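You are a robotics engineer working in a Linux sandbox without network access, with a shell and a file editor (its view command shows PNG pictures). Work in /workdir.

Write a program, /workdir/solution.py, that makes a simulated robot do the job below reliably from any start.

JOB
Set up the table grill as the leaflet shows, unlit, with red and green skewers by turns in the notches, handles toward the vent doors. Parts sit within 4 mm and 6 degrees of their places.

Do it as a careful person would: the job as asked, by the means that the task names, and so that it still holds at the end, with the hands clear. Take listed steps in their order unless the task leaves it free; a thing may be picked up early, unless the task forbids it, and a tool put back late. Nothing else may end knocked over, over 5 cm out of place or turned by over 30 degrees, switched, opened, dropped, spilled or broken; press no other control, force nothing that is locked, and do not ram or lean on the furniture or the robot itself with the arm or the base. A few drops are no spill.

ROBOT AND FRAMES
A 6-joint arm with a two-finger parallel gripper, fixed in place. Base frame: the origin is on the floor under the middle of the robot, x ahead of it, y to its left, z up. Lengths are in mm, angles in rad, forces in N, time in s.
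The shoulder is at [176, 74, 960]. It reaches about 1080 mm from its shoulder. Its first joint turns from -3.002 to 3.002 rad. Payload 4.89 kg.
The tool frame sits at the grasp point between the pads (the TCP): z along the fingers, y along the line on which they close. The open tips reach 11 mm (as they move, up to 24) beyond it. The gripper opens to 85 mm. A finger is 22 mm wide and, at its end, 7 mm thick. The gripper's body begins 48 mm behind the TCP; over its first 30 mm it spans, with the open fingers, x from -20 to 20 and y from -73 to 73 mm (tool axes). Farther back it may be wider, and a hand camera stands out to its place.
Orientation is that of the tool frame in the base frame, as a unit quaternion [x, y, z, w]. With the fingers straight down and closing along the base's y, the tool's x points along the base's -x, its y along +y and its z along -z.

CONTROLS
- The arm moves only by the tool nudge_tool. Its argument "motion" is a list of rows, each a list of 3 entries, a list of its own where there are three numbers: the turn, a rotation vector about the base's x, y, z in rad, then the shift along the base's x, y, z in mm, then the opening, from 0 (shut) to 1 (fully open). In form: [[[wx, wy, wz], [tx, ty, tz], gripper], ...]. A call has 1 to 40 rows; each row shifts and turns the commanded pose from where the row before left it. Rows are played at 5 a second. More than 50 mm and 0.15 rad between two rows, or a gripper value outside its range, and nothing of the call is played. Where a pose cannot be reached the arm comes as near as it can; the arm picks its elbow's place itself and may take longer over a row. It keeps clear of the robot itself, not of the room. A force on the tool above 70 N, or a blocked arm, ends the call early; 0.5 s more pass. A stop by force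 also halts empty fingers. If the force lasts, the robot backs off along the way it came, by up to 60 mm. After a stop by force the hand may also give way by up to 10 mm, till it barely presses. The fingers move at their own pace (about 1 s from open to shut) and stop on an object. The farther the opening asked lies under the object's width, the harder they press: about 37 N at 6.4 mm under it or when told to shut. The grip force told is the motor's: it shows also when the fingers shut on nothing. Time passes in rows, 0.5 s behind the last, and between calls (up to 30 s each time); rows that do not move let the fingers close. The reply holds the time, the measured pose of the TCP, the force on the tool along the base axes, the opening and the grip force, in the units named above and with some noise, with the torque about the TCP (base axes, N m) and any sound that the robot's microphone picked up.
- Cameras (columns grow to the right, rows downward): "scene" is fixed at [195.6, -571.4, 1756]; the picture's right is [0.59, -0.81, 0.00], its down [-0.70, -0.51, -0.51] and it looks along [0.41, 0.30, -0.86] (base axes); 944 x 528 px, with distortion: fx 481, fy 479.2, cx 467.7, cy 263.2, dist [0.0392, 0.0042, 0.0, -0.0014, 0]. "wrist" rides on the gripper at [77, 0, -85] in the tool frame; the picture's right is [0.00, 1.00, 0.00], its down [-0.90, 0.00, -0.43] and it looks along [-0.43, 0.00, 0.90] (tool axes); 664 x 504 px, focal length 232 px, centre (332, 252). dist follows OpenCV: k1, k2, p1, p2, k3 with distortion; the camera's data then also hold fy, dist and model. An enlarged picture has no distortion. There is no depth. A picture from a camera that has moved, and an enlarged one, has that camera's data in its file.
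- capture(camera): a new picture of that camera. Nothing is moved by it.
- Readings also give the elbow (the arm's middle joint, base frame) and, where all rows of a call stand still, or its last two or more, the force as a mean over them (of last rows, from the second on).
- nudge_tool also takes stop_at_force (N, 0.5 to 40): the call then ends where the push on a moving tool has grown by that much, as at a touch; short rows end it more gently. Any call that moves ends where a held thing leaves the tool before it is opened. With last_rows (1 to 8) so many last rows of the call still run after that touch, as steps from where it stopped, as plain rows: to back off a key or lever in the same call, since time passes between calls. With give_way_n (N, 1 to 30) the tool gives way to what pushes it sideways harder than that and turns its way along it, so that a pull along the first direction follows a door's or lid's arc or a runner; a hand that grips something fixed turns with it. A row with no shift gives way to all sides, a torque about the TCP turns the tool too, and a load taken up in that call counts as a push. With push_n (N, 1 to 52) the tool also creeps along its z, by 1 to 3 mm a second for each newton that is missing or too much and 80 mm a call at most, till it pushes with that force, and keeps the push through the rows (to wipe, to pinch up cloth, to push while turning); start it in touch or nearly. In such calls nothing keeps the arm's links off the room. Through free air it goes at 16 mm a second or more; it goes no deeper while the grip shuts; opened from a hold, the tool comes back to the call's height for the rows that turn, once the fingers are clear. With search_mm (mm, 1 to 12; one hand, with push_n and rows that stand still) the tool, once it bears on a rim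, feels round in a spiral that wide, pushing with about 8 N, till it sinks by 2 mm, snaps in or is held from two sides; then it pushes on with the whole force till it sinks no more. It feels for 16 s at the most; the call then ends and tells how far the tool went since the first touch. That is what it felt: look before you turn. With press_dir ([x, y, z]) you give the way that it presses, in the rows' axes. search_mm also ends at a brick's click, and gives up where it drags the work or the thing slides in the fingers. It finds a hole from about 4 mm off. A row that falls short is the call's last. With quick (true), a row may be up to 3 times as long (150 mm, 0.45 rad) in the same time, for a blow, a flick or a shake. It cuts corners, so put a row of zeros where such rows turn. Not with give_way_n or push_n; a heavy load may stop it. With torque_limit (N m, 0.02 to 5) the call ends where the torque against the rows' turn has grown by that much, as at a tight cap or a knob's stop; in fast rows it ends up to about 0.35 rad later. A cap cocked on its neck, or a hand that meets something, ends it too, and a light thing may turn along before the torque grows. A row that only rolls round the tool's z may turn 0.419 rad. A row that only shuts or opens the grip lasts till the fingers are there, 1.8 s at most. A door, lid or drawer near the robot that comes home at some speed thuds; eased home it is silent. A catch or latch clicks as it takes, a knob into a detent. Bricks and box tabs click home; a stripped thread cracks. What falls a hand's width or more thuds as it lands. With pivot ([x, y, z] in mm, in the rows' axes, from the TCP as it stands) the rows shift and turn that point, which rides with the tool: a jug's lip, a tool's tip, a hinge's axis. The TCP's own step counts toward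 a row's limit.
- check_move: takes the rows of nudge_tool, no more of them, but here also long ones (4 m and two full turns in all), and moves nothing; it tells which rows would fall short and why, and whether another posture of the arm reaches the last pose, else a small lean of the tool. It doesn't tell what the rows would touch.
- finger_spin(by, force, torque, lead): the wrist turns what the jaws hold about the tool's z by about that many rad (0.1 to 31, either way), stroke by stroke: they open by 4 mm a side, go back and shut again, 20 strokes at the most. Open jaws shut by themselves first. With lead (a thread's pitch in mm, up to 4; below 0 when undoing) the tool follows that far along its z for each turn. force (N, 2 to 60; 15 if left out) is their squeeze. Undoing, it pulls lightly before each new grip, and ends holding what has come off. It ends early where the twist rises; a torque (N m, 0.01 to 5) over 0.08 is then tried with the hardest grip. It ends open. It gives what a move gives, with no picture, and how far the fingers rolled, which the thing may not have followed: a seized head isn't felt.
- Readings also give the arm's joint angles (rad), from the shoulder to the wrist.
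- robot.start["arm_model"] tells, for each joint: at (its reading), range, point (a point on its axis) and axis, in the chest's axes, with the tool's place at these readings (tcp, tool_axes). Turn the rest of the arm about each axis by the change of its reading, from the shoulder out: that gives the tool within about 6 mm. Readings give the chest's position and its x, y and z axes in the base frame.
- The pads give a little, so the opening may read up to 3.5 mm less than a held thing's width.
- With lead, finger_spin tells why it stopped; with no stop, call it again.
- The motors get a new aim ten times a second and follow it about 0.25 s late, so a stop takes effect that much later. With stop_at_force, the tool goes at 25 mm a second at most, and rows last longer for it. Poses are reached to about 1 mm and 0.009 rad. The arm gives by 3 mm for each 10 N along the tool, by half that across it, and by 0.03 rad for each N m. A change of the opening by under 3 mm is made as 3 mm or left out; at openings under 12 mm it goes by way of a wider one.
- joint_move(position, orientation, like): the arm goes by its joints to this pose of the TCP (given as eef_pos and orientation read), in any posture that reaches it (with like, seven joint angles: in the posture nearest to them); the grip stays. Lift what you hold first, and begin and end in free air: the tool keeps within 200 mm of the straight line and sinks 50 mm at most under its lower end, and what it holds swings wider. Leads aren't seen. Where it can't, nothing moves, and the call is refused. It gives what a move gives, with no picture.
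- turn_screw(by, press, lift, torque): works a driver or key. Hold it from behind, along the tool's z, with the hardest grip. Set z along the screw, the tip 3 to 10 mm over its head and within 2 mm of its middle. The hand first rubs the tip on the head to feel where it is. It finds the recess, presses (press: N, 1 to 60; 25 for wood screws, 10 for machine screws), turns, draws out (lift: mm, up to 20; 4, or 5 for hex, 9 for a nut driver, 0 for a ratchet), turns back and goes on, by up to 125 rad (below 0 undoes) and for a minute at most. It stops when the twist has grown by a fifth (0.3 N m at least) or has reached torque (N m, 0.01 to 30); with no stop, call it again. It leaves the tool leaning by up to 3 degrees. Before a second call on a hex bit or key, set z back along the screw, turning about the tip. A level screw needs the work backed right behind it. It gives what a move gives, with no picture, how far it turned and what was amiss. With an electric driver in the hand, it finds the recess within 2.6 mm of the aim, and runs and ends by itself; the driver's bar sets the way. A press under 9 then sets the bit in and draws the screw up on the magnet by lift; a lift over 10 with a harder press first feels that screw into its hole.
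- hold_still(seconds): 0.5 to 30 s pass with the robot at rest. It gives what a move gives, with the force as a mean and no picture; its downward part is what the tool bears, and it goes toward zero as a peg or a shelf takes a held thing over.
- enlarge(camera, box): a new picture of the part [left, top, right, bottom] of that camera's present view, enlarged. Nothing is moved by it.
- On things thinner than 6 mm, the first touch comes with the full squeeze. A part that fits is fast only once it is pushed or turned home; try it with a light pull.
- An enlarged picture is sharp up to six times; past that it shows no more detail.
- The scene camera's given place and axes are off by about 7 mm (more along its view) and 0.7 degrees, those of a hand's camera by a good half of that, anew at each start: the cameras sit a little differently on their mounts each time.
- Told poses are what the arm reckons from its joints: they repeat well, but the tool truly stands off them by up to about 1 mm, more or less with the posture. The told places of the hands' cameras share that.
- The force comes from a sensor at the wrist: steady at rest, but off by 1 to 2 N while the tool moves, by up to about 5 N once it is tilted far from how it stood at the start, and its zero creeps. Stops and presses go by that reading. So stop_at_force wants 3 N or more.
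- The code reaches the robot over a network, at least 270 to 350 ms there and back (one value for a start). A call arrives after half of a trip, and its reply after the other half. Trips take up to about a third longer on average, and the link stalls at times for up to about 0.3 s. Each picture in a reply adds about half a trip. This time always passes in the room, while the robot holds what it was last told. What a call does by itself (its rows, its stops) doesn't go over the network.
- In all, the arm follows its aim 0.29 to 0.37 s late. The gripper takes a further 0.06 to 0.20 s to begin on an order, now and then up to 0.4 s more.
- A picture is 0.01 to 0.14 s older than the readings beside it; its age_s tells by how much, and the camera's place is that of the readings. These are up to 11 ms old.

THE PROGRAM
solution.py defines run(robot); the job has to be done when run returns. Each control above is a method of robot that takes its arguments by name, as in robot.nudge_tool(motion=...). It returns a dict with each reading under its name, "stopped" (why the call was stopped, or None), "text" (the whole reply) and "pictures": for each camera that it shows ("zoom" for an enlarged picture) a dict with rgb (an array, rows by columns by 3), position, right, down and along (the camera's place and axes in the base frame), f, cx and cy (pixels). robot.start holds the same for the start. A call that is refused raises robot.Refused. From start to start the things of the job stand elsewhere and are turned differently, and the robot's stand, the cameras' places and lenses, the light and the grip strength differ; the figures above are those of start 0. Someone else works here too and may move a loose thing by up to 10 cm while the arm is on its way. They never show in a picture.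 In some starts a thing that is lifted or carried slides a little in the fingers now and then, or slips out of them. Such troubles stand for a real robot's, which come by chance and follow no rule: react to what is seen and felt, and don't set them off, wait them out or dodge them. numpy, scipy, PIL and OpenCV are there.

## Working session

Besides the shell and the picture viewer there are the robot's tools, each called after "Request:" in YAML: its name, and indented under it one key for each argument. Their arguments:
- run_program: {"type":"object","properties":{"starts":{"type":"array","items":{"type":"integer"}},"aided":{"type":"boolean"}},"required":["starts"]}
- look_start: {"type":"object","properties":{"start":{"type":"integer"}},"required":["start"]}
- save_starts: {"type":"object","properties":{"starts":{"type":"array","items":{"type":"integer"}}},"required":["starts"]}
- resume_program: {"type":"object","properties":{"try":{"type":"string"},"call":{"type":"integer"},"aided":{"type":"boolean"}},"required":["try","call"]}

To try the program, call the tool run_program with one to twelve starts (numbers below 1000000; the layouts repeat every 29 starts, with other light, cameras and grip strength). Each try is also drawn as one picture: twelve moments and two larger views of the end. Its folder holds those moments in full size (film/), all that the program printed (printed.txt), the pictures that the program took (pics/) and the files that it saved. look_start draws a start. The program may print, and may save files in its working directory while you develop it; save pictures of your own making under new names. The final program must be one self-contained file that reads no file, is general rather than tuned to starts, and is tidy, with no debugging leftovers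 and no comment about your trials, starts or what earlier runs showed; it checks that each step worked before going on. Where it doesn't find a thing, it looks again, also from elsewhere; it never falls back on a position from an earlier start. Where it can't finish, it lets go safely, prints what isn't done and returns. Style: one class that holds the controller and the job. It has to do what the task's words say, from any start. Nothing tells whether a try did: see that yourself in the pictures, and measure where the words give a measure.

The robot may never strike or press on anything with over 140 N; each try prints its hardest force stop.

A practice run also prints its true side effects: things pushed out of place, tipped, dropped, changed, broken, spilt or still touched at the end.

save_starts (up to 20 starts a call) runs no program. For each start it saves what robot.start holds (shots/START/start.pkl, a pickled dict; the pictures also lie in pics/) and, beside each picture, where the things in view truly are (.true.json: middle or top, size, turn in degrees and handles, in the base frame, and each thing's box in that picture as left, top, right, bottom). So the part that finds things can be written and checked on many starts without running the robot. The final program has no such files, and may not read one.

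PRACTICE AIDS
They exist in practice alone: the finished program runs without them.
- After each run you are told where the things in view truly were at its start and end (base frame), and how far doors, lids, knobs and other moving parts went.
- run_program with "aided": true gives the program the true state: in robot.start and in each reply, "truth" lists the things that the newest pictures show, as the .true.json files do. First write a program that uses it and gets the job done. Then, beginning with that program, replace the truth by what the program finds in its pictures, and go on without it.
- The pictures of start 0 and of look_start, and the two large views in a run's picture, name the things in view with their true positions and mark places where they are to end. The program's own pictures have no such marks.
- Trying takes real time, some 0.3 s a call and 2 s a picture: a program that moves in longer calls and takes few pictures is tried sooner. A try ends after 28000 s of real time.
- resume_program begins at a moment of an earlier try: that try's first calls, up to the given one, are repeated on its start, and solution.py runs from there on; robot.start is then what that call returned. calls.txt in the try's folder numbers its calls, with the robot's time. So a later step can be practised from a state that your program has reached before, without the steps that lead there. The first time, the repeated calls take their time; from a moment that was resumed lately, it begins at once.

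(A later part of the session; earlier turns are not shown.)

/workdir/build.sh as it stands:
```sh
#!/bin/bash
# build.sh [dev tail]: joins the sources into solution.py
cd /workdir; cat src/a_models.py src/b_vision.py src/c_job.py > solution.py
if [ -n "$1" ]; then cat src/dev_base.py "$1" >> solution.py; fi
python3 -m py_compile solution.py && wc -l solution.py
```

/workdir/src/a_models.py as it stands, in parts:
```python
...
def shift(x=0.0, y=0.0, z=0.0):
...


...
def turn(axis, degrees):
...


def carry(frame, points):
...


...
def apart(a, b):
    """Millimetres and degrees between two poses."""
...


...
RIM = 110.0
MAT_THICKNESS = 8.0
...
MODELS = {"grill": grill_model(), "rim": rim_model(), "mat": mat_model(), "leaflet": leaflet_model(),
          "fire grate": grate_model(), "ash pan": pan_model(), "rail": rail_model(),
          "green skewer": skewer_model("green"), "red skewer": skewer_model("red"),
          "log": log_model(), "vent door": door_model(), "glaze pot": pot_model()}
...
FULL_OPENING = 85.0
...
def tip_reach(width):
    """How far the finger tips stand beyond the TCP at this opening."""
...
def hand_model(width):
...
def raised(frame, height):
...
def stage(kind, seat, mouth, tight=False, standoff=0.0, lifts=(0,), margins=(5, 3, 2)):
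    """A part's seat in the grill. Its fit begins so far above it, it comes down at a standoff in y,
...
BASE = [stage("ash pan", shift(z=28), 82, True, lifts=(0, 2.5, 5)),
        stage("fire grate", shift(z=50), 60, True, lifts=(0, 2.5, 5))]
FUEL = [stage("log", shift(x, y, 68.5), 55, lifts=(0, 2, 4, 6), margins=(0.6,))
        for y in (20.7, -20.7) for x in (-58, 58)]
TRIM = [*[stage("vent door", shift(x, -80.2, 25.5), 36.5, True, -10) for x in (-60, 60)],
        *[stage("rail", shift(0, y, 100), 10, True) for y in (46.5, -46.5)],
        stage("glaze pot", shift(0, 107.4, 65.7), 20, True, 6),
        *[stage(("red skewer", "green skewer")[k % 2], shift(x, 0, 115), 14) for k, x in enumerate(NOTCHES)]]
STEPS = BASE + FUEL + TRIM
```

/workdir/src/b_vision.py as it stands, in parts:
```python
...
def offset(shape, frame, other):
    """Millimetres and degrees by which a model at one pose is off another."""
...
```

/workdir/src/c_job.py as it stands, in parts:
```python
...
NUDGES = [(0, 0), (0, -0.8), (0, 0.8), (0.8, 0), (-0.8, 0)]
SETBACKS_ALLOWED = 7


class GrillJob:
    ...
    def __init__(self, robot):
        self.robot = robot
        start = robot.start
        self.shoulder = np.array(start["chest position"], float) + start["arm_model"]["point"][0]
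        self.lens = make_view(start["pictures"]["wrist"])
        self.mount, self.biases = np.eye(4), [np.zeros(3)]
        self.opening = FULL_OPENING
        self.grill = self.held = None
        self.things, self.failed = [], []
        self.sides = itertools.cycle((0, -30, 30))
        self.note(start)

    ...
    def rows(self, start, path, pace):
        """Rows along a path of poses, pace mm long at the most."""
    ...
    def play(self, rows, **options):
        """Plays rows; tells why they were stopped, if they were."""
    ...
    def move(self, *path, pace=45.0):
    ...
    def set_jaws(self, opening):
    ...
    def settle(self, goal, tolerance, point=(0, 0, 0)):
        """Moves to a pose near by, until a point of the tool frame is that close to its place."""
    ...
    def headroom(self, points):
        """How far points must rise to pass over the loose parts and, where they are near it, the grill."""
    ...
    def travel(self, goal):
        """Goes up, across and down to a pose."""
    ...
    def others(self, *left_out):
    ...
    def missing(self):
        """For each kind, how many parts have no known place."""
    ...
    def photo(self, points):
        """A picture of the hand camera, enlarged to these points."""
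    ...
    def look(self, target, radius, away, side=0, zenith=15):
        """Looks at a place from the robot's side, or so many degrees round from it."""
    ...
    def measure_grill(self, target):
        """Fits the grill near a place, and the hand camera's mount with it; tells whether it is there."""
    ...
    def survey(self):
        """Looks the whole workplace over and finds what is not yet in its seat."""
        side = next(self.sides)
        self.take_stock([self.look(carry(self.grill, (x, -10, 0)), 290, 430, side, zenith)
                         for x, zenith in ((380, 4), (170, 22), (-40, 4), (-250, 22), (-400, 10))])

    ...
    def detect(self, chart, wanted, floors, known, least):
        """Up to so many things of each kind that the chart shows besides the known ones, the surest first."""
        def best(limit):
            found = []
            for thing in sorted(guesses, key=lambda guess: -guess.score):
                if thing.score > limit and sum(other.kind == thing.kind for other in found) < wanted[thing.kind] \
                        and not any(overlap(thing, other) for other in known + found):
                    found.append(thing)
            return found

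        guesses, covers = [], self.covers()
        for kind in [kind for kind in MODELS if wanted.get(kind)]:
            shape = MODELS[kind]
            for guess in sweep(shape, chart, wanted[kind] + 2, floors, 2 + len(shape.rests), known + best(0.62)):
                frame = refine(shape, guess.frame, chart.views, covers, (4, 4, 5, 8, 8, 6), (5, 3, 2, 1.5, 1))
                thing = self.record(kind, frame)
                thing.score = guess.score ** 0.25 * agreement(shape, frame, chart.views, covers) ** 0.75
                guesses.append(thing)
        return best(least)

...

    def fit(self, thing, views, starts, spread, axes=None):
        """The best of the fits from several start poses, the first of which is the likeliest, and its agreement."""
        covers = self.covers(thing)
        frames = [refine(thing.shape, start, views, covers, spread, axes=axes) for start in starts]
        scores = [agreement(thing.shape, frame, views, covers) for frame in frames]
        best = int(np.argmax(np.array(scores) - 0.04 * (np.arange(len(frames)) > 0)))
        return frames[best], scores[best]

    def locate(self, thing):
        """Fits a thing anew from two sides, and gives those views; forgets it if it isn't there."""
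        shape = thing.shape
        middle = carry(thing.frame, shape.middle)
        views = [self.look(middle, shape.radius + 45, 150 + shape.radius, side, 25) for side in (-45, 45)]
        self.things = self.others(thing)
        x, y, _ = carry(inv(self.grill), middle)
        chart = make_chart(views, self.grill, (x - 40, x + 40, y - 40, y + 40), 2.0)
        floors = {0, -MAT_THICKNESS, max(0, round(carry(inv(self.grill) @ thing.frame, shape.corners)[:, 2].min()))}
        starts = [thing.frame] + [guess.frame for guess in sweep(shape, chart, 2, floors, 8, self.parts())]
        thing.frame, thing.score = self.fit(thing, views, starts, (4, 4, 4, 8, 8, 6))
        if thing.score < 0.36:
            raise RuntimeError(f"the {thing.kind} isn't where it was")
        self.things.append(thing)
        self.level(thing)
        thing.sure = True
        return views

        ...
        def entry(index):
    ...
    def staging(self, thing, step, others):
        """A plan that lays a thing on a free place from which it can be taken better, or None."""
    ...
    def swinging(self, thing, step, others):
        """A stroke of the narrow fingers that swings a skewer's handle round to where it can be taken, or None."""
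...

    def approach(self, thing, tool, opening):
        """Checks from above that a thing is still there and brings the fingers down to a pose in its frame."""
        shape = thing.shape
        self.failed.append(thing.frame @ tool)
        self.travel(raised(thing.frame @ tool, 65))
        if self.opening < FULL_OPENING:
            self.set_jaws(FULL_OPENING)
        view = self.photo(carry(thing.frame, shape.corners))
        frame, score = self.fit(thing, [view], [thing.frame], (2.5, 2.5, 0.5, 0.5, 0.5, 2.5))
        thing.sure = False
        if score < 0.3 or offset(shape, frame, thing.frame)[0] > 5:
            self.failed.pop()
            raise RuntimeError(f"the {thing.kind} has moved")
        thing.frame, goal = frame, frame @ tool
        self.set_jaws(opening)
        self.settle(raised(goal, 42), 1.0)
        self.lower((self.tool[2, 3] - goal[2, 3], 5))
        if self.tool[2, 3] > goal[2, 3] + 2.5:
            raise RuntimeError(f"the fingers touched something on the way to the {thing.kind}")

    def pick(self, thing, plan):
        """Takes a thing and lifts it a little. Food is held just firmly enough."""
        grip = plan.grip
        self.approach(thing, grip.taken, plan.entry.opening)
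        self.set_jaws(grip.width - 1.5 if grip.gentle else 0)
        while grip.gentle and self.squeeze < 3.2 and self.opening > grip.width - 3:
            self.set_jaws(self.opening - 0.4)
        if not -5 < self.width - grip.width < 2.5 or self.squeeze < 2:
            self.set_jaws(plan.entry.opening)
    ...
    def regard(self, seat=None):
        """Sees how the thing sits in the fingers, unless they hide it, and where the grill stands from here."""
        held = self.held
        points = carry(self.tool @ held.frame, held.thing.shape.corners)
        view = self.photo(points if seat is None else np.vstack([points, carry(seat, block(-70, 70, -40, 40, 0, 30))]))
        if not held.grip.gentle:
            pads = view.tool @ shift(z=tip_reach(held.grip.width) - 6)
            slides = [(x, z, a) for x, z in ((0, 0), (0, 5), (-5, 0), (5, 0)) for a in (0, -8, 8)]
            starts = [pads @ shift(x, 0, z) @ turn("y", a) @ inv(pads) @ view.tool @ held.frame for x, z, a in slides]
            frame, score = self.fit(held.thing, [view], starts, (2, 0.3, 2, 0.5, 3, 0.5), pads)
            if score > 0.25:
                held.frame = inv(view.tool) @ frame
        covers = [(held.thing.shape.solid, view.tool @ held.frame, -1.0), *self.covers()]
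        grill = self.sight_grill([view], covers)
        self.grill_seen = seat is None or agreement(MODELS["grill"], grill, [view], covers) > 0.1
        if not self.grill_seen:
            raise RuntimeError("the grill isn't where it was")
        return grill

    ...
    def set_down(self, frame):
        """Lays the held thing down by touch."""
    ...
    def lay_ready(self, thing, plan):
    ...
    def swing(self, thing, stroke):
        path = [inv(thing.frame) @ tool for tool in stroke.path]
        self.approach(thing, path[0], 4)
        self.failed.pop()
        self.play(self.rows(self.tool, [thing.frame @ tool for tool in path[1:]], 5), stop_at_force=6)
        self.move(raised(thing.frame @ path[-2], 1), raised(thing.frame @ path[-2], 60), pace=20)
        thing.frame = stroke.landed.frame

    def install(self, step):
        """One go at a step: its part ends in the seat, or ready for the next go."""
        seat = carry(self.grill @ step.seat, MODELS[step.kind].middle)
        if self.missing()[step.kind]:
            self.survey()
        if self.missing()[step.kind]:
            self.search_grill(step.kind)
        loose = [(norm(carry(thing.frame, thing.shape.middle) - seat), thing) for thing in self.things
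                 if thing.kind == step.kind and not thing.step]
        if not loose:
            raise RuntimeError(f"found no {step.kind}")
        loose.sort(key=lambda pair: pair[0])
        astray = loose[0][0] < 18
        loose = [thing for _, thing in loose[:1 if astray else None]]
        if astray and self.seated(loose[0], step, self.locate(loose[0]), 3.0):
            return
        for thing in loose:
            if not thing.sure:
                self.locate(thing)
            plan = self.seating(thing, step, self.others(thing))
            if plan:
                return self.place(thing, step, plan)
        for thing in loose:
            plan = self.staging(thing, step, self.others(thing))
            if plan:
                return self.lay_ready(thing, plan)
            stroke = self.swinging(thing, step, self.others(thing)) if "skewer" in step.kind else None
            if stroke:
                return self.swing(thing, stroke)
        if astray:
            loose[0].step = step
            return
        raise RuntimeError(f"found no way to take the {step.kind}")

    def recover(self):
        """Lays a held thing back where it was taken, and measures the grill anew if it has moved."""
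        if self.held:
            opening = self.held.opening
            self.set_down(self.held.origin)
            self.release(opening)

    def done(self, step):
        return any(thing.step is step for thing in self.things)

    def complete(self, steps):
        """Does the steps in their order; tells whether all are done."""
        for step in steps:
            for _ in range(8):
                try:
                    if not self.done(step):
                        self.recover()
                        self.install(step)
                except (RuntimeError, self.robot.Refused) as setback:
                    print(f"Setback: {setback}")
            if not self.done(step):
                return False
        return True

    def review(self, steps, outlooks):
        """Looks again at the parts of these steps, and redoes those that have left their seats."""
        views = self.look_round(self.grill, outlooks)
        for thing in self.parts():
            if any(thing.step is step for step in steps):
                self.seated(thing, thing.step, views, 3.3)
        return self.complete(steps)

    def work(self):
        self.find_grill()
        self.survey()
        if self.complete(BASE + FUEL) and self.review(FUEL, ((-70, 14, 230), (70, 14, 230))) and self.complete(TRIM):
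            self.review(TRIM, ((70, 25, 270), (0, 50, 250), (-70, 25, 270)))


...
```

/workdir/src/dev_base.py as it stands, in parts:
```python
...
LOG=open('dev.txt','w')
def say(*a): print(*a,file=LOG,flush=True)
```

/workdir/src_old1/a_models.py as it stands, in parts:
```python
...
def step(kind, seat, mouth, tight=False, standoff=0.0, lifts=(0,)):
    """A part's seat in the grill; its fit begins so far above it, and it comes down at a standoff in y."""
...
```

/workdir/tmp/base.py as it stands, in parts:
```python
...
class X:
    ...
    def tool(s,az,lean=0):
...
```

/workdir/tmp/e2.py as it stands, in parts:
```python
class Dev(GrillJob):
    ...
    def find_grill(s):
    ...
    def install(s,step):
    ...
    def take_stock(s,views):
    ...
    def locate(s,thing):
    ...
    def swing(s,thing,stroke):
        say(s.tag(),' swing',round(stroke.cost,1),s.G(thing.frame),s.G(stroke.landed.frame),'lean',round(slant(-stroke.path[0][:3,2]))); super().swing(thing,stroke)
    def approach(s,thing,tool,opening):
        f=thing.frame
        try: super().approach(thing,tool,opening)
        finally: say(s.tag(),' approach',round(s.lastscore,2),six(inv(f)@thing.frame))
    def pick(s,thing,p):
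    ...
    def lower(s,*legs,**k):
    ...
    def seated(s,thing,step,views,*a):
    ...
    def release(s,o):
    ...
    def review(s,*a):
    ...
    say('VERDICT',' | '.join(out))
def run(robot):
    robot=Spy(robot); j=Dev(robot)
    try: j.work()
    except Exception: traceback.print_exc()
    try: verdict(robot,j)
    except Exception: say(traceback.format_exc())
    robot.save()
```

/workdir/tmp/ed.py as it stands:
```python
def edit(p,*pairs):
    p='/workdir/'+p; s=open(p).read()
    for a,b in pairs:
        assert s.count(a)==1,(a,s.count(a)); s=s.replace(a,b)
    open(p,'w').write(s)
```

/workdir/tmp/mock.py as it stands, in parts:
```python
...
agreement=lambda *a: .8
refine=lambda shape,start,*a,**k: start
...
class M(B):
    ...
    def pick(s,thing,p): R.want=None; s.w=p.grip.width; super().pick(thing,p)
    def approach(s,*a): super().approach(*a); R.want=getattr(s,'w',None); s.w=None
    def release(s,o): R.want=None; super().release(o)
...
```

```bash
cd /workdir && python3 - <<'E'
exec(open('tmp/ed.py').read())
edit('src/a_models.py',
('stage("vent door", shift(x, -80.2, 25.5), 36.5, True, -10)','stage("vent door", shift(x, -80.2, 25.5) @ turn("x", 1), 36.5, True, -10)'),
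)
edit('src/c_job.py',
('SETBACKS_ALLOWED = 7\n','GOES = 8\n'),
('''        self.grill = self.held = None
''','''        self.grill = self.held = None
        self.grill_moved = False
'''),
('''                thing.score = guess.score ** 0.25 * agreement(shape, frame, chart.views, covers) ** 0.75
''','''                thing.score = guess.score ** 0.25 * self.merit(shape, frame, chart.views, covers) ** 0.75
'''),
('''    def fit(self, thing, views, starts, spread, axes=None):
        """The best of the fits from several start poses, the first of which is the likeliest, and its agreement."""
        covers = self.covers(thing)
        frames = [refine(thing.shape, start, views, covers, spread, axes=axes) for start in starts]
        scores = [agreement(thing.shape, frame, views, covers) for frame in frames]
''','''    def merit(self, shape, frame, views, covers):
        """The pictures' agreement with a pose, less where the thing would reach into the table."""
        sunk = self.grill[2, 3] - MAT_THICKNESS - carry(frame, shape.corners)[:, 2].min()
        return agreement(shape, frame, views, covers) * np.interp(sunk, (2, 8), (1, 0.3))

    def fit(self, thing, views, starts, spread, axes=None):
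        """The best of the fits from several start poses, the first of which is the likeliest, and its merit."""
        covers = self.covers(thing)
        frames = [refine(thing.shape, start, views, covers, spread, axes=axes) for start in starts]
        scores = [self.merit(thing.shape, frame, views, covers) for frame in frames]
'''),
('''        views = [self.look(middle, shape.radius + 45, 150 + shape.radius, side, 25) for side in (-45, 45)]
''','''        views = [self.look(middle, shape.radius + 45, 150 + shape.radius, self.side + side, 25) for side in (-45, 45)]
'''),
('''        self.sides = itertools.cycle((0, -30, 30))
''','''        self.side = 0
'''),
('''        side = next(self.sides)
        self.take_stock([self.look(carry(self.grill, (x, -10, 0)), 290, 430, side, zenith)
''','''        self.take_stock([self.look(carry(self.grill, (x, -10, 0)), 290, 430, self.side, zenith)
'''),
('''    def approach(self, thing, tool, opening):
        """Checks from above that a thing is still there and brings the fingers down to a pose in its frame."""
        shape = thing.shape
        self.failed.append(thing.frame @ tool)
        self.travel(raised(thing.frame @ tool, 65))
        if self.opening < FULL_OPENING:
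            self.set_jaws(FULL_OPENING)
        view = self.photo(carry(thing.frame, shape.corners))
        frame, score = self.fit(thing, [view], [thing.frame], (2.5, 2.5, 0.5, 0.5, 0.5, 2.5))
        thing.sure = False
        if score < 0.3 or offset(shape, frame, thing.frame)[0] > 5:
            self.failed.pop()
            raise RuntimeError(f"the {thing.kind} has moved")
        thing.frame, goal = frame, frame @ tool
        self.set_jaws(opening)
        self.settle(raised(goal, 42), 1.0)
        self.lower((self.tool[2, 3] - goal[2, 3], 5))
        if self.tool[2, 3] > goal[2, 3] + 2.5:
            raise RuntimeError(f"the fingers touched something on the way to the {thing.kind}")

    def pick(self, thing, plan):
        """Takes a thing and lifts it a little. Food is held just firmly enough."""
        grip = plan.grip
        self.approach(thing, grip.taken, plan.entry.opening)
        self.set_jaws(grip.width - 1.5 if grip.gentle else 0)
        while grip.gentle and self.squeeze < 3.2 and self.opening > grip.width - 3:
            self.set_jaws(self.opening - 0.4)
''','''    def confirm(self, thing):
        """Checks from where the hand is that a thing still lies as it did."""
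        if self.opening < FULL_OPENING:
            self.set_jaws(FULL_OPENING)
        view = self.photo(carry(thing.frame, thing.shape.corners))
        frame, score = self.fit(thing, [view], [thing.frame], (2.5, 2.5, 0.5, 0.5, 0.5, 2.5))
        if score < 0.3 or offset(thing.shape, frame, thing.frame)[0] > 5:
            raise RuntimeError(f"the {thing.kind} has moved")
        thing.frame = frame

    def descend(self, goal, opening):
        """Brings the empty fingers straight down to a pose, by touch."""
        self.set_jaws(opening)
        self.settle(raised(goal, 42), 1.0)
        self.lower((self.tool[2, 3] - goal[2, 3], 5))
        if self.tool[2, 3] > goal[2, 3] + 2.5:
            raise RuntimeError("the fingers touched something on their way down")

    def pick(self, thing, plan):
        """Takes a thing and lifts it a little. Food is held just firmly enough."""
        grip, thing.sure = plan.grip, False
        self.failed.append(thing.frame @ grip.taken)
        self.travel(raised(thing.frame @ grip.taken, 65))
        self.confirm(thing)
        self.descend(thing.frame @ grip.taken, plan.entry.opening)
        self.set_jaws(grip.width - 0.8 if grip.gentle else 0)
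        while grip.gentle and self.squeeze < 3.2 and self.opening > grip.width - 3:
            self.set_jaws(self.opening - 0.3)
'''),
('''            pads = view.tool @ shift(z=tip_reach(held.grip.width) - 6)
            slides = [(x, z, a) for x, z in ((0, 0), (0, 5), (-5, 0), (5, 0)) for a in (0, -8, 8)]
            starts = [pads @ shift(x, 0, z) @ turn("y", a) @ inv(pads) @ view.tool @ held.frame for x, z, a in slides]
            frame, score = self.fit(held.thing, [view], starts, (2, 0.3, 2, 0.5, 3, 0.5), pads)
''','''            pads = view.tool @ shift(z=tip_reach(held.grip.width) - 6)
            pads = pads @ turn("y", np.degrees(np.arctan2(-pads[2, 0], -pads[2, 2])))
            slides = itertools.product(((0, 0, 0), (0, 0, 5), (-5, 0, 0), (5, 0, 0)), (0, -3, 3, -9, 9, -16, 16))
            starts = [pads @ shift(*slide) @ turn("y", a) @ inv(pads) @ view.tool @ held.frame for slide, a in slides]
            level_play = 0.6 if held.thing.kind == "log" else 2
            frame, score = self.fit(held.thing, [view], starts, (level_play, 0.3, 2, 0.5, 3, 0.5), pads)
'''),
('''        self.grill_seen = seat is None or agreement(MODELS["grill"], grill, [view], covers) > 0.1
        if not self.grill_seen:
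''','''        self.grill_moved |= seat is not None and agreement(MODELS["grill"], grill, [view], covers) < 0.3
        if seat is not None and self.grill_moved:
'''),
('''        path = [inv(thing.frame) @ tool for tool in stroke.path]
        self.approach(thing, path[0], 4)
        self.failed.pop()
        self.play(self.rows(self.tool, [thing.frame @ tool for tool in path[1:]], 5), stop_at_force=6)
        self.move(raised(thing.frame @ path[-2], 1), raised(thing.frame @ path[-2], 60), pace=20)
        thing.frame = stroke.landed.frame
''','''        thing.sure = False
        self.travel(raised(stroke.path[0], 65))
        self.descend(stroke.path[0], 4)
        self.play(self.rows(self.tool, stroke.path[1:], 5), stop_at_force=6)
        back = min(stroke.path[:-1], key=lambda tool: abs(apart(tool, self.tool)[0] - 10))
        self.move(raised(back, 1), raised(back, 60), pace=20)
        thing.frame = stroke.landed.frame
'''),
('''        for thing in loose:
            plan = self.staging(thing, step, self.others(thing))
            if plan:
                return self.lay_ready(thing, plan)
            stroke = self.swinging(thing, step, self.others(thing)) if "skewer" in step.kind else None
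            if stroke:
                return self.swing(thing, stroke)
        if astray:
            loose[0].step = step
            return
        raise RuntimeError(f"found no way to take the {step.kind}")
''','''        for thing in loose:
            plan = self.staging(thing, step, self.others(thing))
            if plan:
                return self.lay_ready(thing, plan)
            thing.sure = False
            if "skewer" in step.kind:
                self.locate(thing)
                stroke = self.swinging(thing, step, self.others(thing))
                if stroke:
                    return self.swing(thing, stroke)
        if astray:
            loose[0].step = step
            return
        raise RuntimeError(f"found no way to take the {step.kind}")
'''),
('''            self.set_down(self.held.origin)
            self.release(opening)
''','''            self.set_down(self.held.origin)
            self.release(opening)
        if self.grill_moved:
            if not self.measure_grill(carry(self.grill, (0, 0, RIM))):
                raise RuntimeError("didn't find the grill again")
            self.grill_moved = False
'''),
('''            for _ in range(8):
                try:
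''','''            for go in range(GOES):
                self.side = (0, 0, -30, 30)[go % 4]
                try:
'''),
('''    def work(self):
        self.find_grill()
        self.survey()
        if self.complete(BASE + FUEL) and self.review(FUEL, ((-70, 14, 230), (70, 14, 230))) and self.complete(TRIM):
            self.review(TRIM, ((70, 25, 270), (0, 50, 250), (-70, 25, 270)))
''','''    def withdraw(self):
        """Lets go of a held thing where it finds a hold, and takes the hand up and clear."""
        if self.held:
            opening = self.held.opening
            self.lower((self.tool[2, 3] - self.grill[2, 3], 5))
            self.release(opening)
        self.move(raised(self.tool, max(0.0, self.headroom(carry(self.tool, hand_model(85).corners)))))

    def attempt(self, action):
        """Runs an action and reports a setback."""
        try:
            action()
        except (RuntimeError, self.robot.Refused) as setback:
            print(f"Setback: {setback}")

    def build(self):
        self.find_grill()
        if self.complete(BASE + FUEL) and self.review(FUEL, ((-70, 14, 230), (70, 14, 230))) and self.complete(TRIM):
            self.review(TRIM, ((70, 25, 270), (0, 50, 250), (-70, 25, 270)))

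    def work(self):
        for action in (self.build, self.recover, self.withdraw):
            self.attempt(action)
        left = [step.kind for step in STEPS if not self.done(step)]
        print("Not done: " + ", ".join(left) if left else "The grill is set up.")
'''),
('''                try:
                    if not self.done(step):
                        self.recover()
                        self.install(step)
                except (RuntimeError, self.robot.Refused) as setback:
                    print(f"Setback: {setback}")
''','''                if not self.done(step):
                    self.attempt(lambda: self.install(step))
'''),
('''        seat = carry(self.grill @ step.seat, MODELS[step.kind].middle)
        if self.missing()[step.kind]:
            self.survey()
''','''        self.recover()
        seat = carry(self.grill @ step.seat, MODELS[step.kind].middle)
        if self.missing()[step.kind]:
            self.survey()
'''),
)
edit('tmp/e2.py',
('''    def approach(s,thing,tool,opening):
        f=thing.frame
        try: super().approach(thing,tool,opening)
''','''    def confirm(s,thing):
        f=thing.frame
        try: super().confirm(thing)
'''))
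edit('tmp/mock.py',
('def approach(s,*a): super().approach(*a);','def descend(s,*a): super().descend(*a);'))
E
./build.sh tmp/e2.py && OMP_NUM_THREADS=1 python3 tmp/mock.py 16 0 4 7 18
```

```text
1546 solution.py
The grill is set up.
0 done 17 sim 773 cpu 14
The grill is set up.
4 done 17 sim 736 cpu 10
The grill is set up.
7 done 17 sim 834 cpu 11
The grill is set up.
18 done 17 sim 803 cpu 11
```

```bash
cd /workdir && python3 - <<'E'
exec(open('tmp/ed.py').read())
edit('src/c_job.py',
('''        """Looks again at the parts of these steps, and redoes those that have left their seats."""
''','''        """Looks again at the parts of these steps; those that have left their seats count as loose."""
'''),
('''                self.seated(thing, thing.step, views, 3.3)
        return self.complete(steps)
''','''                self.seated(thing, thing.step, views, 3.3)
'''),
('''        if self.complete(BASE + FUEL) and self.review(FUEL, ((-70, 14, 230), (70, 14, 230))) and self.complete(TRIM):
            self.review(TRIM, ((70, 25, 270), (0, 50, 250), (-70, 25, 270)))
''','''        if self.complete(BASE + FUEL):
            self.attempt(self.review, FUEL, ((-70, 14, 230), (70, 14, 230)))
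            if self.complete(FUEL + TRIM):
                self.attempt(self.review, TRIM, ((70, 25, 270), (0, 50, 250), (-70, 25, 270)))
                self.complete(TRIM)
'''),
('''    def attempt(self, action):
        """Runs an action and reports a setback."""
        try:
            action()
''','''    def attempt(self, action, *arguments):
        """Runs an action and reports a setback."""
        try:
            action(*arguments)
'''),
('self.attempt(lambda: self.install(step))','self.attempt(self.install, step)'))
edit('tmp/e2.py',('''def run(robot):
''','''def print(*a): say('  PRINT',*a)
def run(robot):
'''))
E
./build.sh tmp/e2.py && OMP_NUM_THREADS=1 python3 tmp/mock.py 16 0 7; tail -3 tmp/mock/dev.txt
```

```text
1549 solution.py
Traceback (most recent call last):
  File "/workdir/tmp/mock.py", line 39, in <module>
    R=Mock(S); t=time.time(); j=M(Spy(R) if 'Spy' in globals() else R); j.work(); print(S,'done',sum(j.done(s) for s in STEPS),'sim',round(R.t),'cpu',round(time.time()-t))
                                                                        ~~~~~~^^
  File "<string>", line 1446, in work
  File "<string>", line 1432, in attempt
  File "<string>", line 1438, in build
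  File "<string>", line 1409, in complete
  File "<string>", line 1432, in attempt
  File "<string>", line 1485, in install
  File "<string>", line 1476, in say
TypeError: print() got an unexpected keyword argument 'file'
```

```bash
cd /workdir && sed -i "s/^def say(\*a): print(\*a,file=LOG,flush=True)/def say(*a): LOG.write(' '.join(map(str,a))+'\\\\n'); LOG.flush()/" tmp/e2.py && ./build.sh tmp/e2.py && OMP_NUM_THREADS=1 python3 tmp/mock.py 16 0 7; tail -3 tmp/mock/dev.txt
```

```text
1549 solution.py
Traceback (most recent call last):
  File "/workdir/tmp/mock.py", line 39, in <module>
    R=Mock(S); t=time.time(); j=M(Spy(R) if 'Spy' in globals() else R); j.work(); print(S,'done',sum(j.done(s) for s in STEPS),'sim',round(R.t),'cpu',round(time.time()-t))
                                                                        ~~~~~~^^
  File "<string>", line 1446, in work
  File "<string>", line 1432, in attempt
  File "<string>", line 1438, in build
  File "<string>", line 1409, in complete
  File "<string>", line 1432, in attempt
  File "<string>", line 1485, in install
  File "<string>", line 1476, in say
TypeError: print() got an unexpected keyword argument 'file'
```

```bash
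cd /workdir && python3 - <<'E'
exec(open('tmp/ed.py').read())
edit('tmp/e2.py',("def say(*a): print(*a,file=LOG,flush=True)","def say(*a): LOG.write(' '.join(map(str,a))+chr(10)); LOG.flush()") ) if "file=LOG" in open('tmp/e2.py').read() else None
edit('src/dev_base.py',("def say(*a): print(*a,file=LOG,flush=True)","def say(*a): LOG.write(' '.join(map(str,a))+chr(10)); LOG.flush()") ) if "file=LOG" in open('src/dev_base.py').read() else None
E
sed -i 's/j.work(); print(S,/j.work(); sys.stdout.write("%s %s %s %s %s %s %s\\n"%(S,/; s/round(time.time()-t))$/round(time.time()-t)))/' tmp/mock.py; ./build.sh tmp/e2.py && OMP_NUM_THREADS=1 python3 tmp/mock.py 16 0 7; tail -3 tmp/mock/dev.txt
```

```text
1549 solution.py
0 done 17 sim 773 cpu 13
7 done 17 sim 834 cpu 11
[426 t832]  seated red skewer 3 True 0.8 [ 0.  0. -0. -0. -0.  0.]
[426 t832]  seated green skewer 3 True 0.8 [ 0.  0. -0. -0. -0.  0.]
  PRINT The grill is set up.
```

Request:
run_program:
  starts: [1,4,7,18]
  aided: true

```text
start 1: the program ran to its end; ended at 1116 s after 496 calls; force stops 0; side effects: none; picture: runs/017_start1/film.png
truly, at the start (base frame, mm): table grill middle [750.0, 120.0, 803.0], turned -90.0 degrees; ash pan middle [750.0, 495.0, 759.0], turned 0.0 degrees; fire grate middle [750.0, 360.0, 759.0], turned 0.0 degrees; glaze pot middle [542.0, 323.0, 774.0], turned 86.0 degrees; charcoal log middle [590.0, -80.0, 761.0], turned -106.0 degrees; charcoal log middle [590.0, -144.0, 761.0], turned -106.0 degrees; charcoal log middle [590.0, -208.0, 761.0], turned -106.0 degrees; charcoal log middle [590.0, -272.0, 761.0], turned -106.0 degrees; vent door middle [558.0, 569.0, 750.0], turned -24.0 degrees; vent door middle [570.0, 415.0, 775.0], turned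 -90.0 degrees; notched rail middle [557.0, 120.0, 759.0], turned -90.0 degrees; notched rail middle [597.0, 120.0, 759.0], turned -90.0 degrees; tuna skewer middle [762.0, -55.0, 758.0], turned -90.0 degrees; leek skewer middle [762.0, -199.0, 758.0], turned -90.0 degrees; tuna skewer middle [762.0, -103.0, 758.0], turned -90.0 degrees; leek skewer middle [823.0, -255.0, 758.0], turned 94.0 degrees
truly, at the end (base frame, mm): table grill middle [750.0, 120.0, 803.0], turned -90.0 degrees; ash pan middle [725.0, 119.0, 787.0], turned -90.0 degrees; fire grate middle [725.0, 119.0, 809.0], turned -90.0 degrees; glaze pot middle [832.0, 120.0, 840.0], turned 54.0 degrees; charcoal log middle [746.0, 178.0, 816.0], turned -179.0 degrees; charcoal log middle [746.0, 60.0, 816.0], turned -179.0 degrees; charcoal log middle [705.0, 178.0, 816.0], turned -179.0 degrees; charcoal log middle [705.0, 58.0, 816.0], turned -179.0 degrees; vent door middle [635.0, 180.0, 800.0], turned -90.0 degrees; vent door middle [634.0, 60.0, 800.0], turned -90.0 degrees; notched rail middle [679.0, 119.0, 859.0], turned -90.0 degrees; notched rail middle [771.0, 119.0, 859.0], turned -90.0 degrees; tuna skewer middle [704.0, 62.0, 864.0], turned -90.0 degrees; leek skewer middle [702.0, 176.0, 864.0], turned -90.0 degrees; tuna skewer middle [702.0, 214.0, 864.0], turned -90.0 degrees; leek skewer middle [704.0, 100.0, 864.0], turned -90.0 degrees

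start 4: the program ran to its end; ended at 982 s after 433 calls; force stops 0; side effects: none; picture: runs/017_start4/film.png
truly, at the start (base frame, mm): table grill middle [719.0, -209.0, 803.0], turned -134.0 degrees; ash pan middle [978.0, 90.0, 759.0], turned 178.0 degrees; fire grate middle [889.0, -81.0, 759.0], turned 132.0 degrees; glaze pot middle [732.0, 79.0, 774.0], turned -114.0 degrees; charcoal log middle [465.0, -244.0, 761.0], turned 173.0 degrees; charcoal log middle [421.0, -290.0, 761.0], turned 173.0 degrees; charcoal log middle [377.0, -337.0, 761.0], turned 173.0 degrees; charcoal log middle [333.0, -383.0, 761.0], turned 173.0 degrees; vent door middle [844.0, 223.0, 747.0], turned -128.0 degrees; vent door middle [747.0, 131.0, 747.0], turned 174.0 degrees; notched rail middle [579.0, -77.0, 759.0], turned -134.0 degrees; notched rail middle [626.0, -88.0, 759.0], turned 47.0 degrees; tuna skewer middle [607.0, -345.0, 758.0], turned -134.0 degrees; leek skewer middle [507.0, -449.0, 758.0], turned -134.0 degrees; tuna skewer middle [574.0, -379.0, 758.0], turned -134.0 degrees; leek skewer middle [474.0, -483.0, 758.0], turned -134.0 degrees
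truly, at the end (base frame, mm): table grill middle [719.0, -209.0, 803.0], turned -134.0 degrees; ash pan middle [701.0, -192.0, 787.0], turned -134.0 degrees; fire grate middle [701.0, -192.0, 809.0], turned -134.0 degrees; glaze pot middle [779.0, -268.0, 840.0], turned -136.0 degrees; charcoal log middle [758.0, -165.0, 816.0], turned 139.0 degrees; charcoal log middle [676.0, -247.0, 816.0], turned 139.0 degrees; charcoal log middle [726.0, -135.0, 816.0], turned 139.0 degrees; charcoal log middle [644.0, -219.0, 816.0], turned 139.0 degrees; vent door middle [594.0, -173.0, 800.0], turned -134.0 degrees; vent door middle [677.0, -87.0, 800.0], turned -134.0 degrees; notched rail middle [667.0, -160.0, 859.0], turned -134.0 degrees; notched rail middle [735.0, -225.0, 859.0], turned 47.0 degrees; tuna skewer middle [646.0, -219.0, 864.0], turned -134.0 degrees; leek skewer middle [724.0, -136.0, 864.0], turned -134.0 degrees; tuna skewer middle [750.0, -108.0, 864.0], turned -134.0 degrees; leek skewer middle [672.0, -192.0, 864.0], turned -134.0 degrees

start 7: the program ran to its end; ended at 1109 s after 517 calls; force stops 0; side effects: none; picture: runs/017_start7/film.png
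truly, at the start (base frame, mm): table grill middle [483.0, 654.0, 803.0], turned -45.0 degrees; ash pan middle [195.0, 986.0, 759.0], turned 72.0 degrees; fire grate middle [372.0, 841.0, 759.0], turned -137.0 degrees; glaze pot middle [165.0, 653.0, 770.0], turned 64.0 degrees; charcoal log middle [511.0, 399.0, 761.0], turned -111.0 degrees; charcoal log middle [556.0, 354.0, 761.0], turned -111.0 degrees; charcoal log middle [602.0, 309.0, 761.0], turned -111.0 degrees; charcoal log middle [647.0, 263.0, 761.0], turned -111.0 degrees; vent door middle [123.0, 742.0, 760.0], turned -140.0 degrees; vent door middle [253.0, 690.0, 753.0], turned -103.0 degrees; notched rail middle [347.0, 518.0, 759.0], turned -45.0 degrees; notched rail middle [375.0, 546.0, 759.0], turned -45.0 degrees; tuna skewer middle [615.0, 538.0, 758.0], turned -45.0 degrees; leek skewer middle [717.0, 436.0, 758.0], turned -45.0 degrees; tuna skewer middle [640.0, 494.0, 758.0], turned -37.0 degrees; leek skewer middle [796.0, 444.0, 758.0], turned 126.0 degrees
truly, at the end (base frame, mm): table grill middle [483.0, 654.0, 803.0], turned -45.0 degrees; ash pan middle [468.0, 637.0, 787.0], turned -45.0 degrees; fire grate middle [466.0, 637.0, 809.0], turned -45.0 degrees; glaze pot middle [543.0, 713.0, 840.0], turned 47.0 degrees; charcoal log middle [439.0, 693.0, 816.0], turned -112.0 degrees; charcoal log middle [523.0, 610.0, 816.0], turned -112.0 degrees; charcoal log middle [409.0, 661.0, 816.0], turned -112.0 degrees; charcoal log middle [494.0, 580.0, 816.0], turned -112.0 degrees; vent door middle [444.0, 530.0, 801.0], turned -45.0 degrees; vent door middle [360.0, 614.0, 801.0], turned -45.0 degrees; notched rail middle [434.0, 604.0, 859.0], turned -45.0 degrees; notched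 rail middle [499.0, 669.0, 859.0], turned -45.0 degrees; tuna skewer middle [491.0, 581.0, 864.0], turned -45.0 degrees; leek skewer middle [410.0, 661.0, 864.0], turned -45.0 degrees; tuna skewer middle [383.0, 687.0, 864.0], turned -45.0 degrees; leek skewer middle [517.0, 553.0, 864.0], turned -45.0 degrees

start 18: the program ran to its end; ended at 1191 s after 513 calls; force stops 0; side effects: none; picture: runs/017_start18/film.png
truly, at the start (base frame, mm): table grill middle [694.0, -512.0, 803.0], turned -137.0 degrees; ash pan middle [997.0, -270.0, 759.0], turned 132.0 degrees; fire grate middle [871.0, -351.0, 759.0], turned -47.0 degrees; glaze pot middle [684.0, -215.0, 770.0], turned -120.0 degrees; charcoal log middle [438.0, -530.0, 761.0], turned 174.0 degrees; charcoal log middle [391.0, -573.0, 761.0], turned 174.0 degrees; charcoal log middle [344.0, -616.0, 761.0], turned 174.0 degrees; charcoal log middle [297.0, -660.0, 761.0], turned 174.0 degrees; vent door middle [883.0, -85.0, 760.0], turned -168.0 degrees; vent door middle [808.0, -114.0, 747.0], turned -68.0 degrees; notched rail middle [563.0, -370.0, 759.0], turned -137.0 degrees; notched rail middle [590.0, -400.0, 759.0], turned -137.0 degrees; tuna skewer middle [573.0, -640.0, 758.0], turned -137.0 degrees; leek skewer middle [467.0, -737.0, 758.0], turned -137.0 degrees; tuna skewer middle [537.0, -672.0, 758.0], turned -137.0 degrees; leek skewer middle [431.0, -769.0, 758.0], turned -137.0 degrees
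truly, at the end (base frame, mm): table grill middle [694.0, -512.0, 803.0], turned -137.0 degrees; ash pan middle [676.0, -494.0, 787.0], turned -138.0 degrees; fire grate middle [678.0, -494.0, 809.0], turned -137.0 degrees; glaze pot middle [750.0, -573.0, 840.0], turned -132.0 degrees; charcoal log middle [734.0, -470.0, 816.0], turned 126.0 degrees; charcoal log middle [649.0, -549.0, 816.0], turned 126.0 degrees; charcoal log middle [705.0, -438.0, 816.0], turned 126.0 degrees; charcoal log middle [621.0, -520.0, 816.0], turned 126.0 degrees; vent door middle [572.0, -468.0, 801.0], turned -137.0 degrees; vent door middle [660.0, -387.0, 800.0], turned -137.0 degrees; notched rail middle [646.0, -460.0, 859.0], turned -137.0 degrees; notched rail middle [708.0, -529.0, 859.0], turned -137.0 degrees; tuna skewer middle [620.0, -517.0, 864.0], turned -138.0 degrees; leek skewer middle [704.0, -440.0, 864.0], turned -138.0 degrees; tuna skewer middle [732.0, -413.0, 864.0], turned -138.0 degrees; leek skewer middle [648.0, -491.0, 864.0], turned -138.0 degrees
```

```bash
cd /workdir && cat > tmp/rep.sh <<'E'
#!/bin/bash
# rep.sh RUN: setbacks and verdicts
for d in /workdir/runs/$(printf %03d $1)_start*; do echo "== ${d##*_}"; grep -h "SETBACK\|VERDICT\|Traceback\|PRINT\|stopped:\|seated.*False\|search_grill\|sound\|heard" $d/dev.txt | grep -v "PRINT Setback" | cut -c1-${2:-420}; cat $d/printed.txt | tail -5; done
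E
chmod +x tmp/rep.sh; tmp/rep.sh 17
```

```text
== start1
[70 t164]    SETBACK the log has moved
[166 t382]  search_grill []
[223 t541]    SETBACK the vent door isn't where it was
[239 t591]  search_grill []
[239 t591]    SETBACK found no vent door
  PRINT The grill is set up.
VERDICT ash 1.0 | fir 1.1 | log 1.1 | log 2.3[2.0, 1.0, -0.5] | log 0.5 | log 4.0[4.0, 0.0, -0.5] | ven 0.7 t3 | ven 0.5 t3 | rai 1.1 | rai 1.1 | gla 0.5 | red 2.2[1.0, -1.7, 1.0] t1 | gre 2.2[1.0, -1.7, 1.0] t1 | red ? | gre 1.4 t2 | red 1.4 t1 | gre ?
== start18
    [29] stopped: stopped in row 4: the held thing left the tool; the commanded pose is now the measured one [0.6, 0.3, -0.8] [-0.02, 0.05, 0.01]
[29 t86]    SETBACK the ash pan slipped out of the fingers
[184 t435]  seated log 2 False 0.52 [ 1.61 -2.18  2.27 -0.38 -0.45  0.21]
    [265] stopped: stopped in row 4: the held thing left the tool; the commanded pose is now the measured one [0.8, 0.2, -1.3] [-0.01, 0.03, 0.01]
[265 t648]    SETBACK the vent door slipped out of the fingers
[507 t1173]  seated red skewer 3 False 0.64 [ 0.67 -2.51  2.35 -0.22  0.12 -0.17]
  PRINT The grill is set up.
VERDICT ash 1.0 | fir 1.2 | log 1.6 | log 1.5 | log 1.8 | log 1.4 | ven 1.2 t4 | ven 1.1 t3 | rai 1.4 | rai 0.8 | gla 0.8 | red 1.1 t2 | gre 1.2 t1 | red ? | gre 1.1 t1 | red 1.2 t1 | gre ?
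== start4
  PRINT The grill is set up.
VERDICT ash 1.8 | fir 2.3[0.1, 0.6, -2.2] | log 4.0[-0.8, 3.2, -2.2] | log 2.4[-0.9, 0.5, -2.2] | log 2.3[-0.4, -0.7, -2.2] | log 3.1[0.9, -2.0, -2.2] | ven 2.6[0.7, 1.4, -2.0] t3 | ven 2.2[0.2, 0.8, -2.0] t3 | rai 2.3[0.4, 1.5, -1.7] | rai 1.8 | gla 2.8[1.2, 2.1, -1.4] | red 1.1 t1 | gre 1.0 t1 | red ? | gre 1.6 | red 1.2 | gre ?
== start7
  PRINT The grill is set up.
VERDICT ash 2.0 | fir 2.1[-1.4, 0.2, -1.6] | log 2.7[-2.1, 0.7, -1.6] | log 2.2[-0.0, 1.5, -1.6] | log 3.6[-0.7, -3.2, -1.6] | log 1.7 | ven 0.5 t2 | ven 1.3 t2 | rai 1.3 | rai 1.5 | gla 1.5 | red 1.9 t1 | gre 1.5 t1 | red ? | gre ? | red 1.2 t1 | gre 2.0 t1
```

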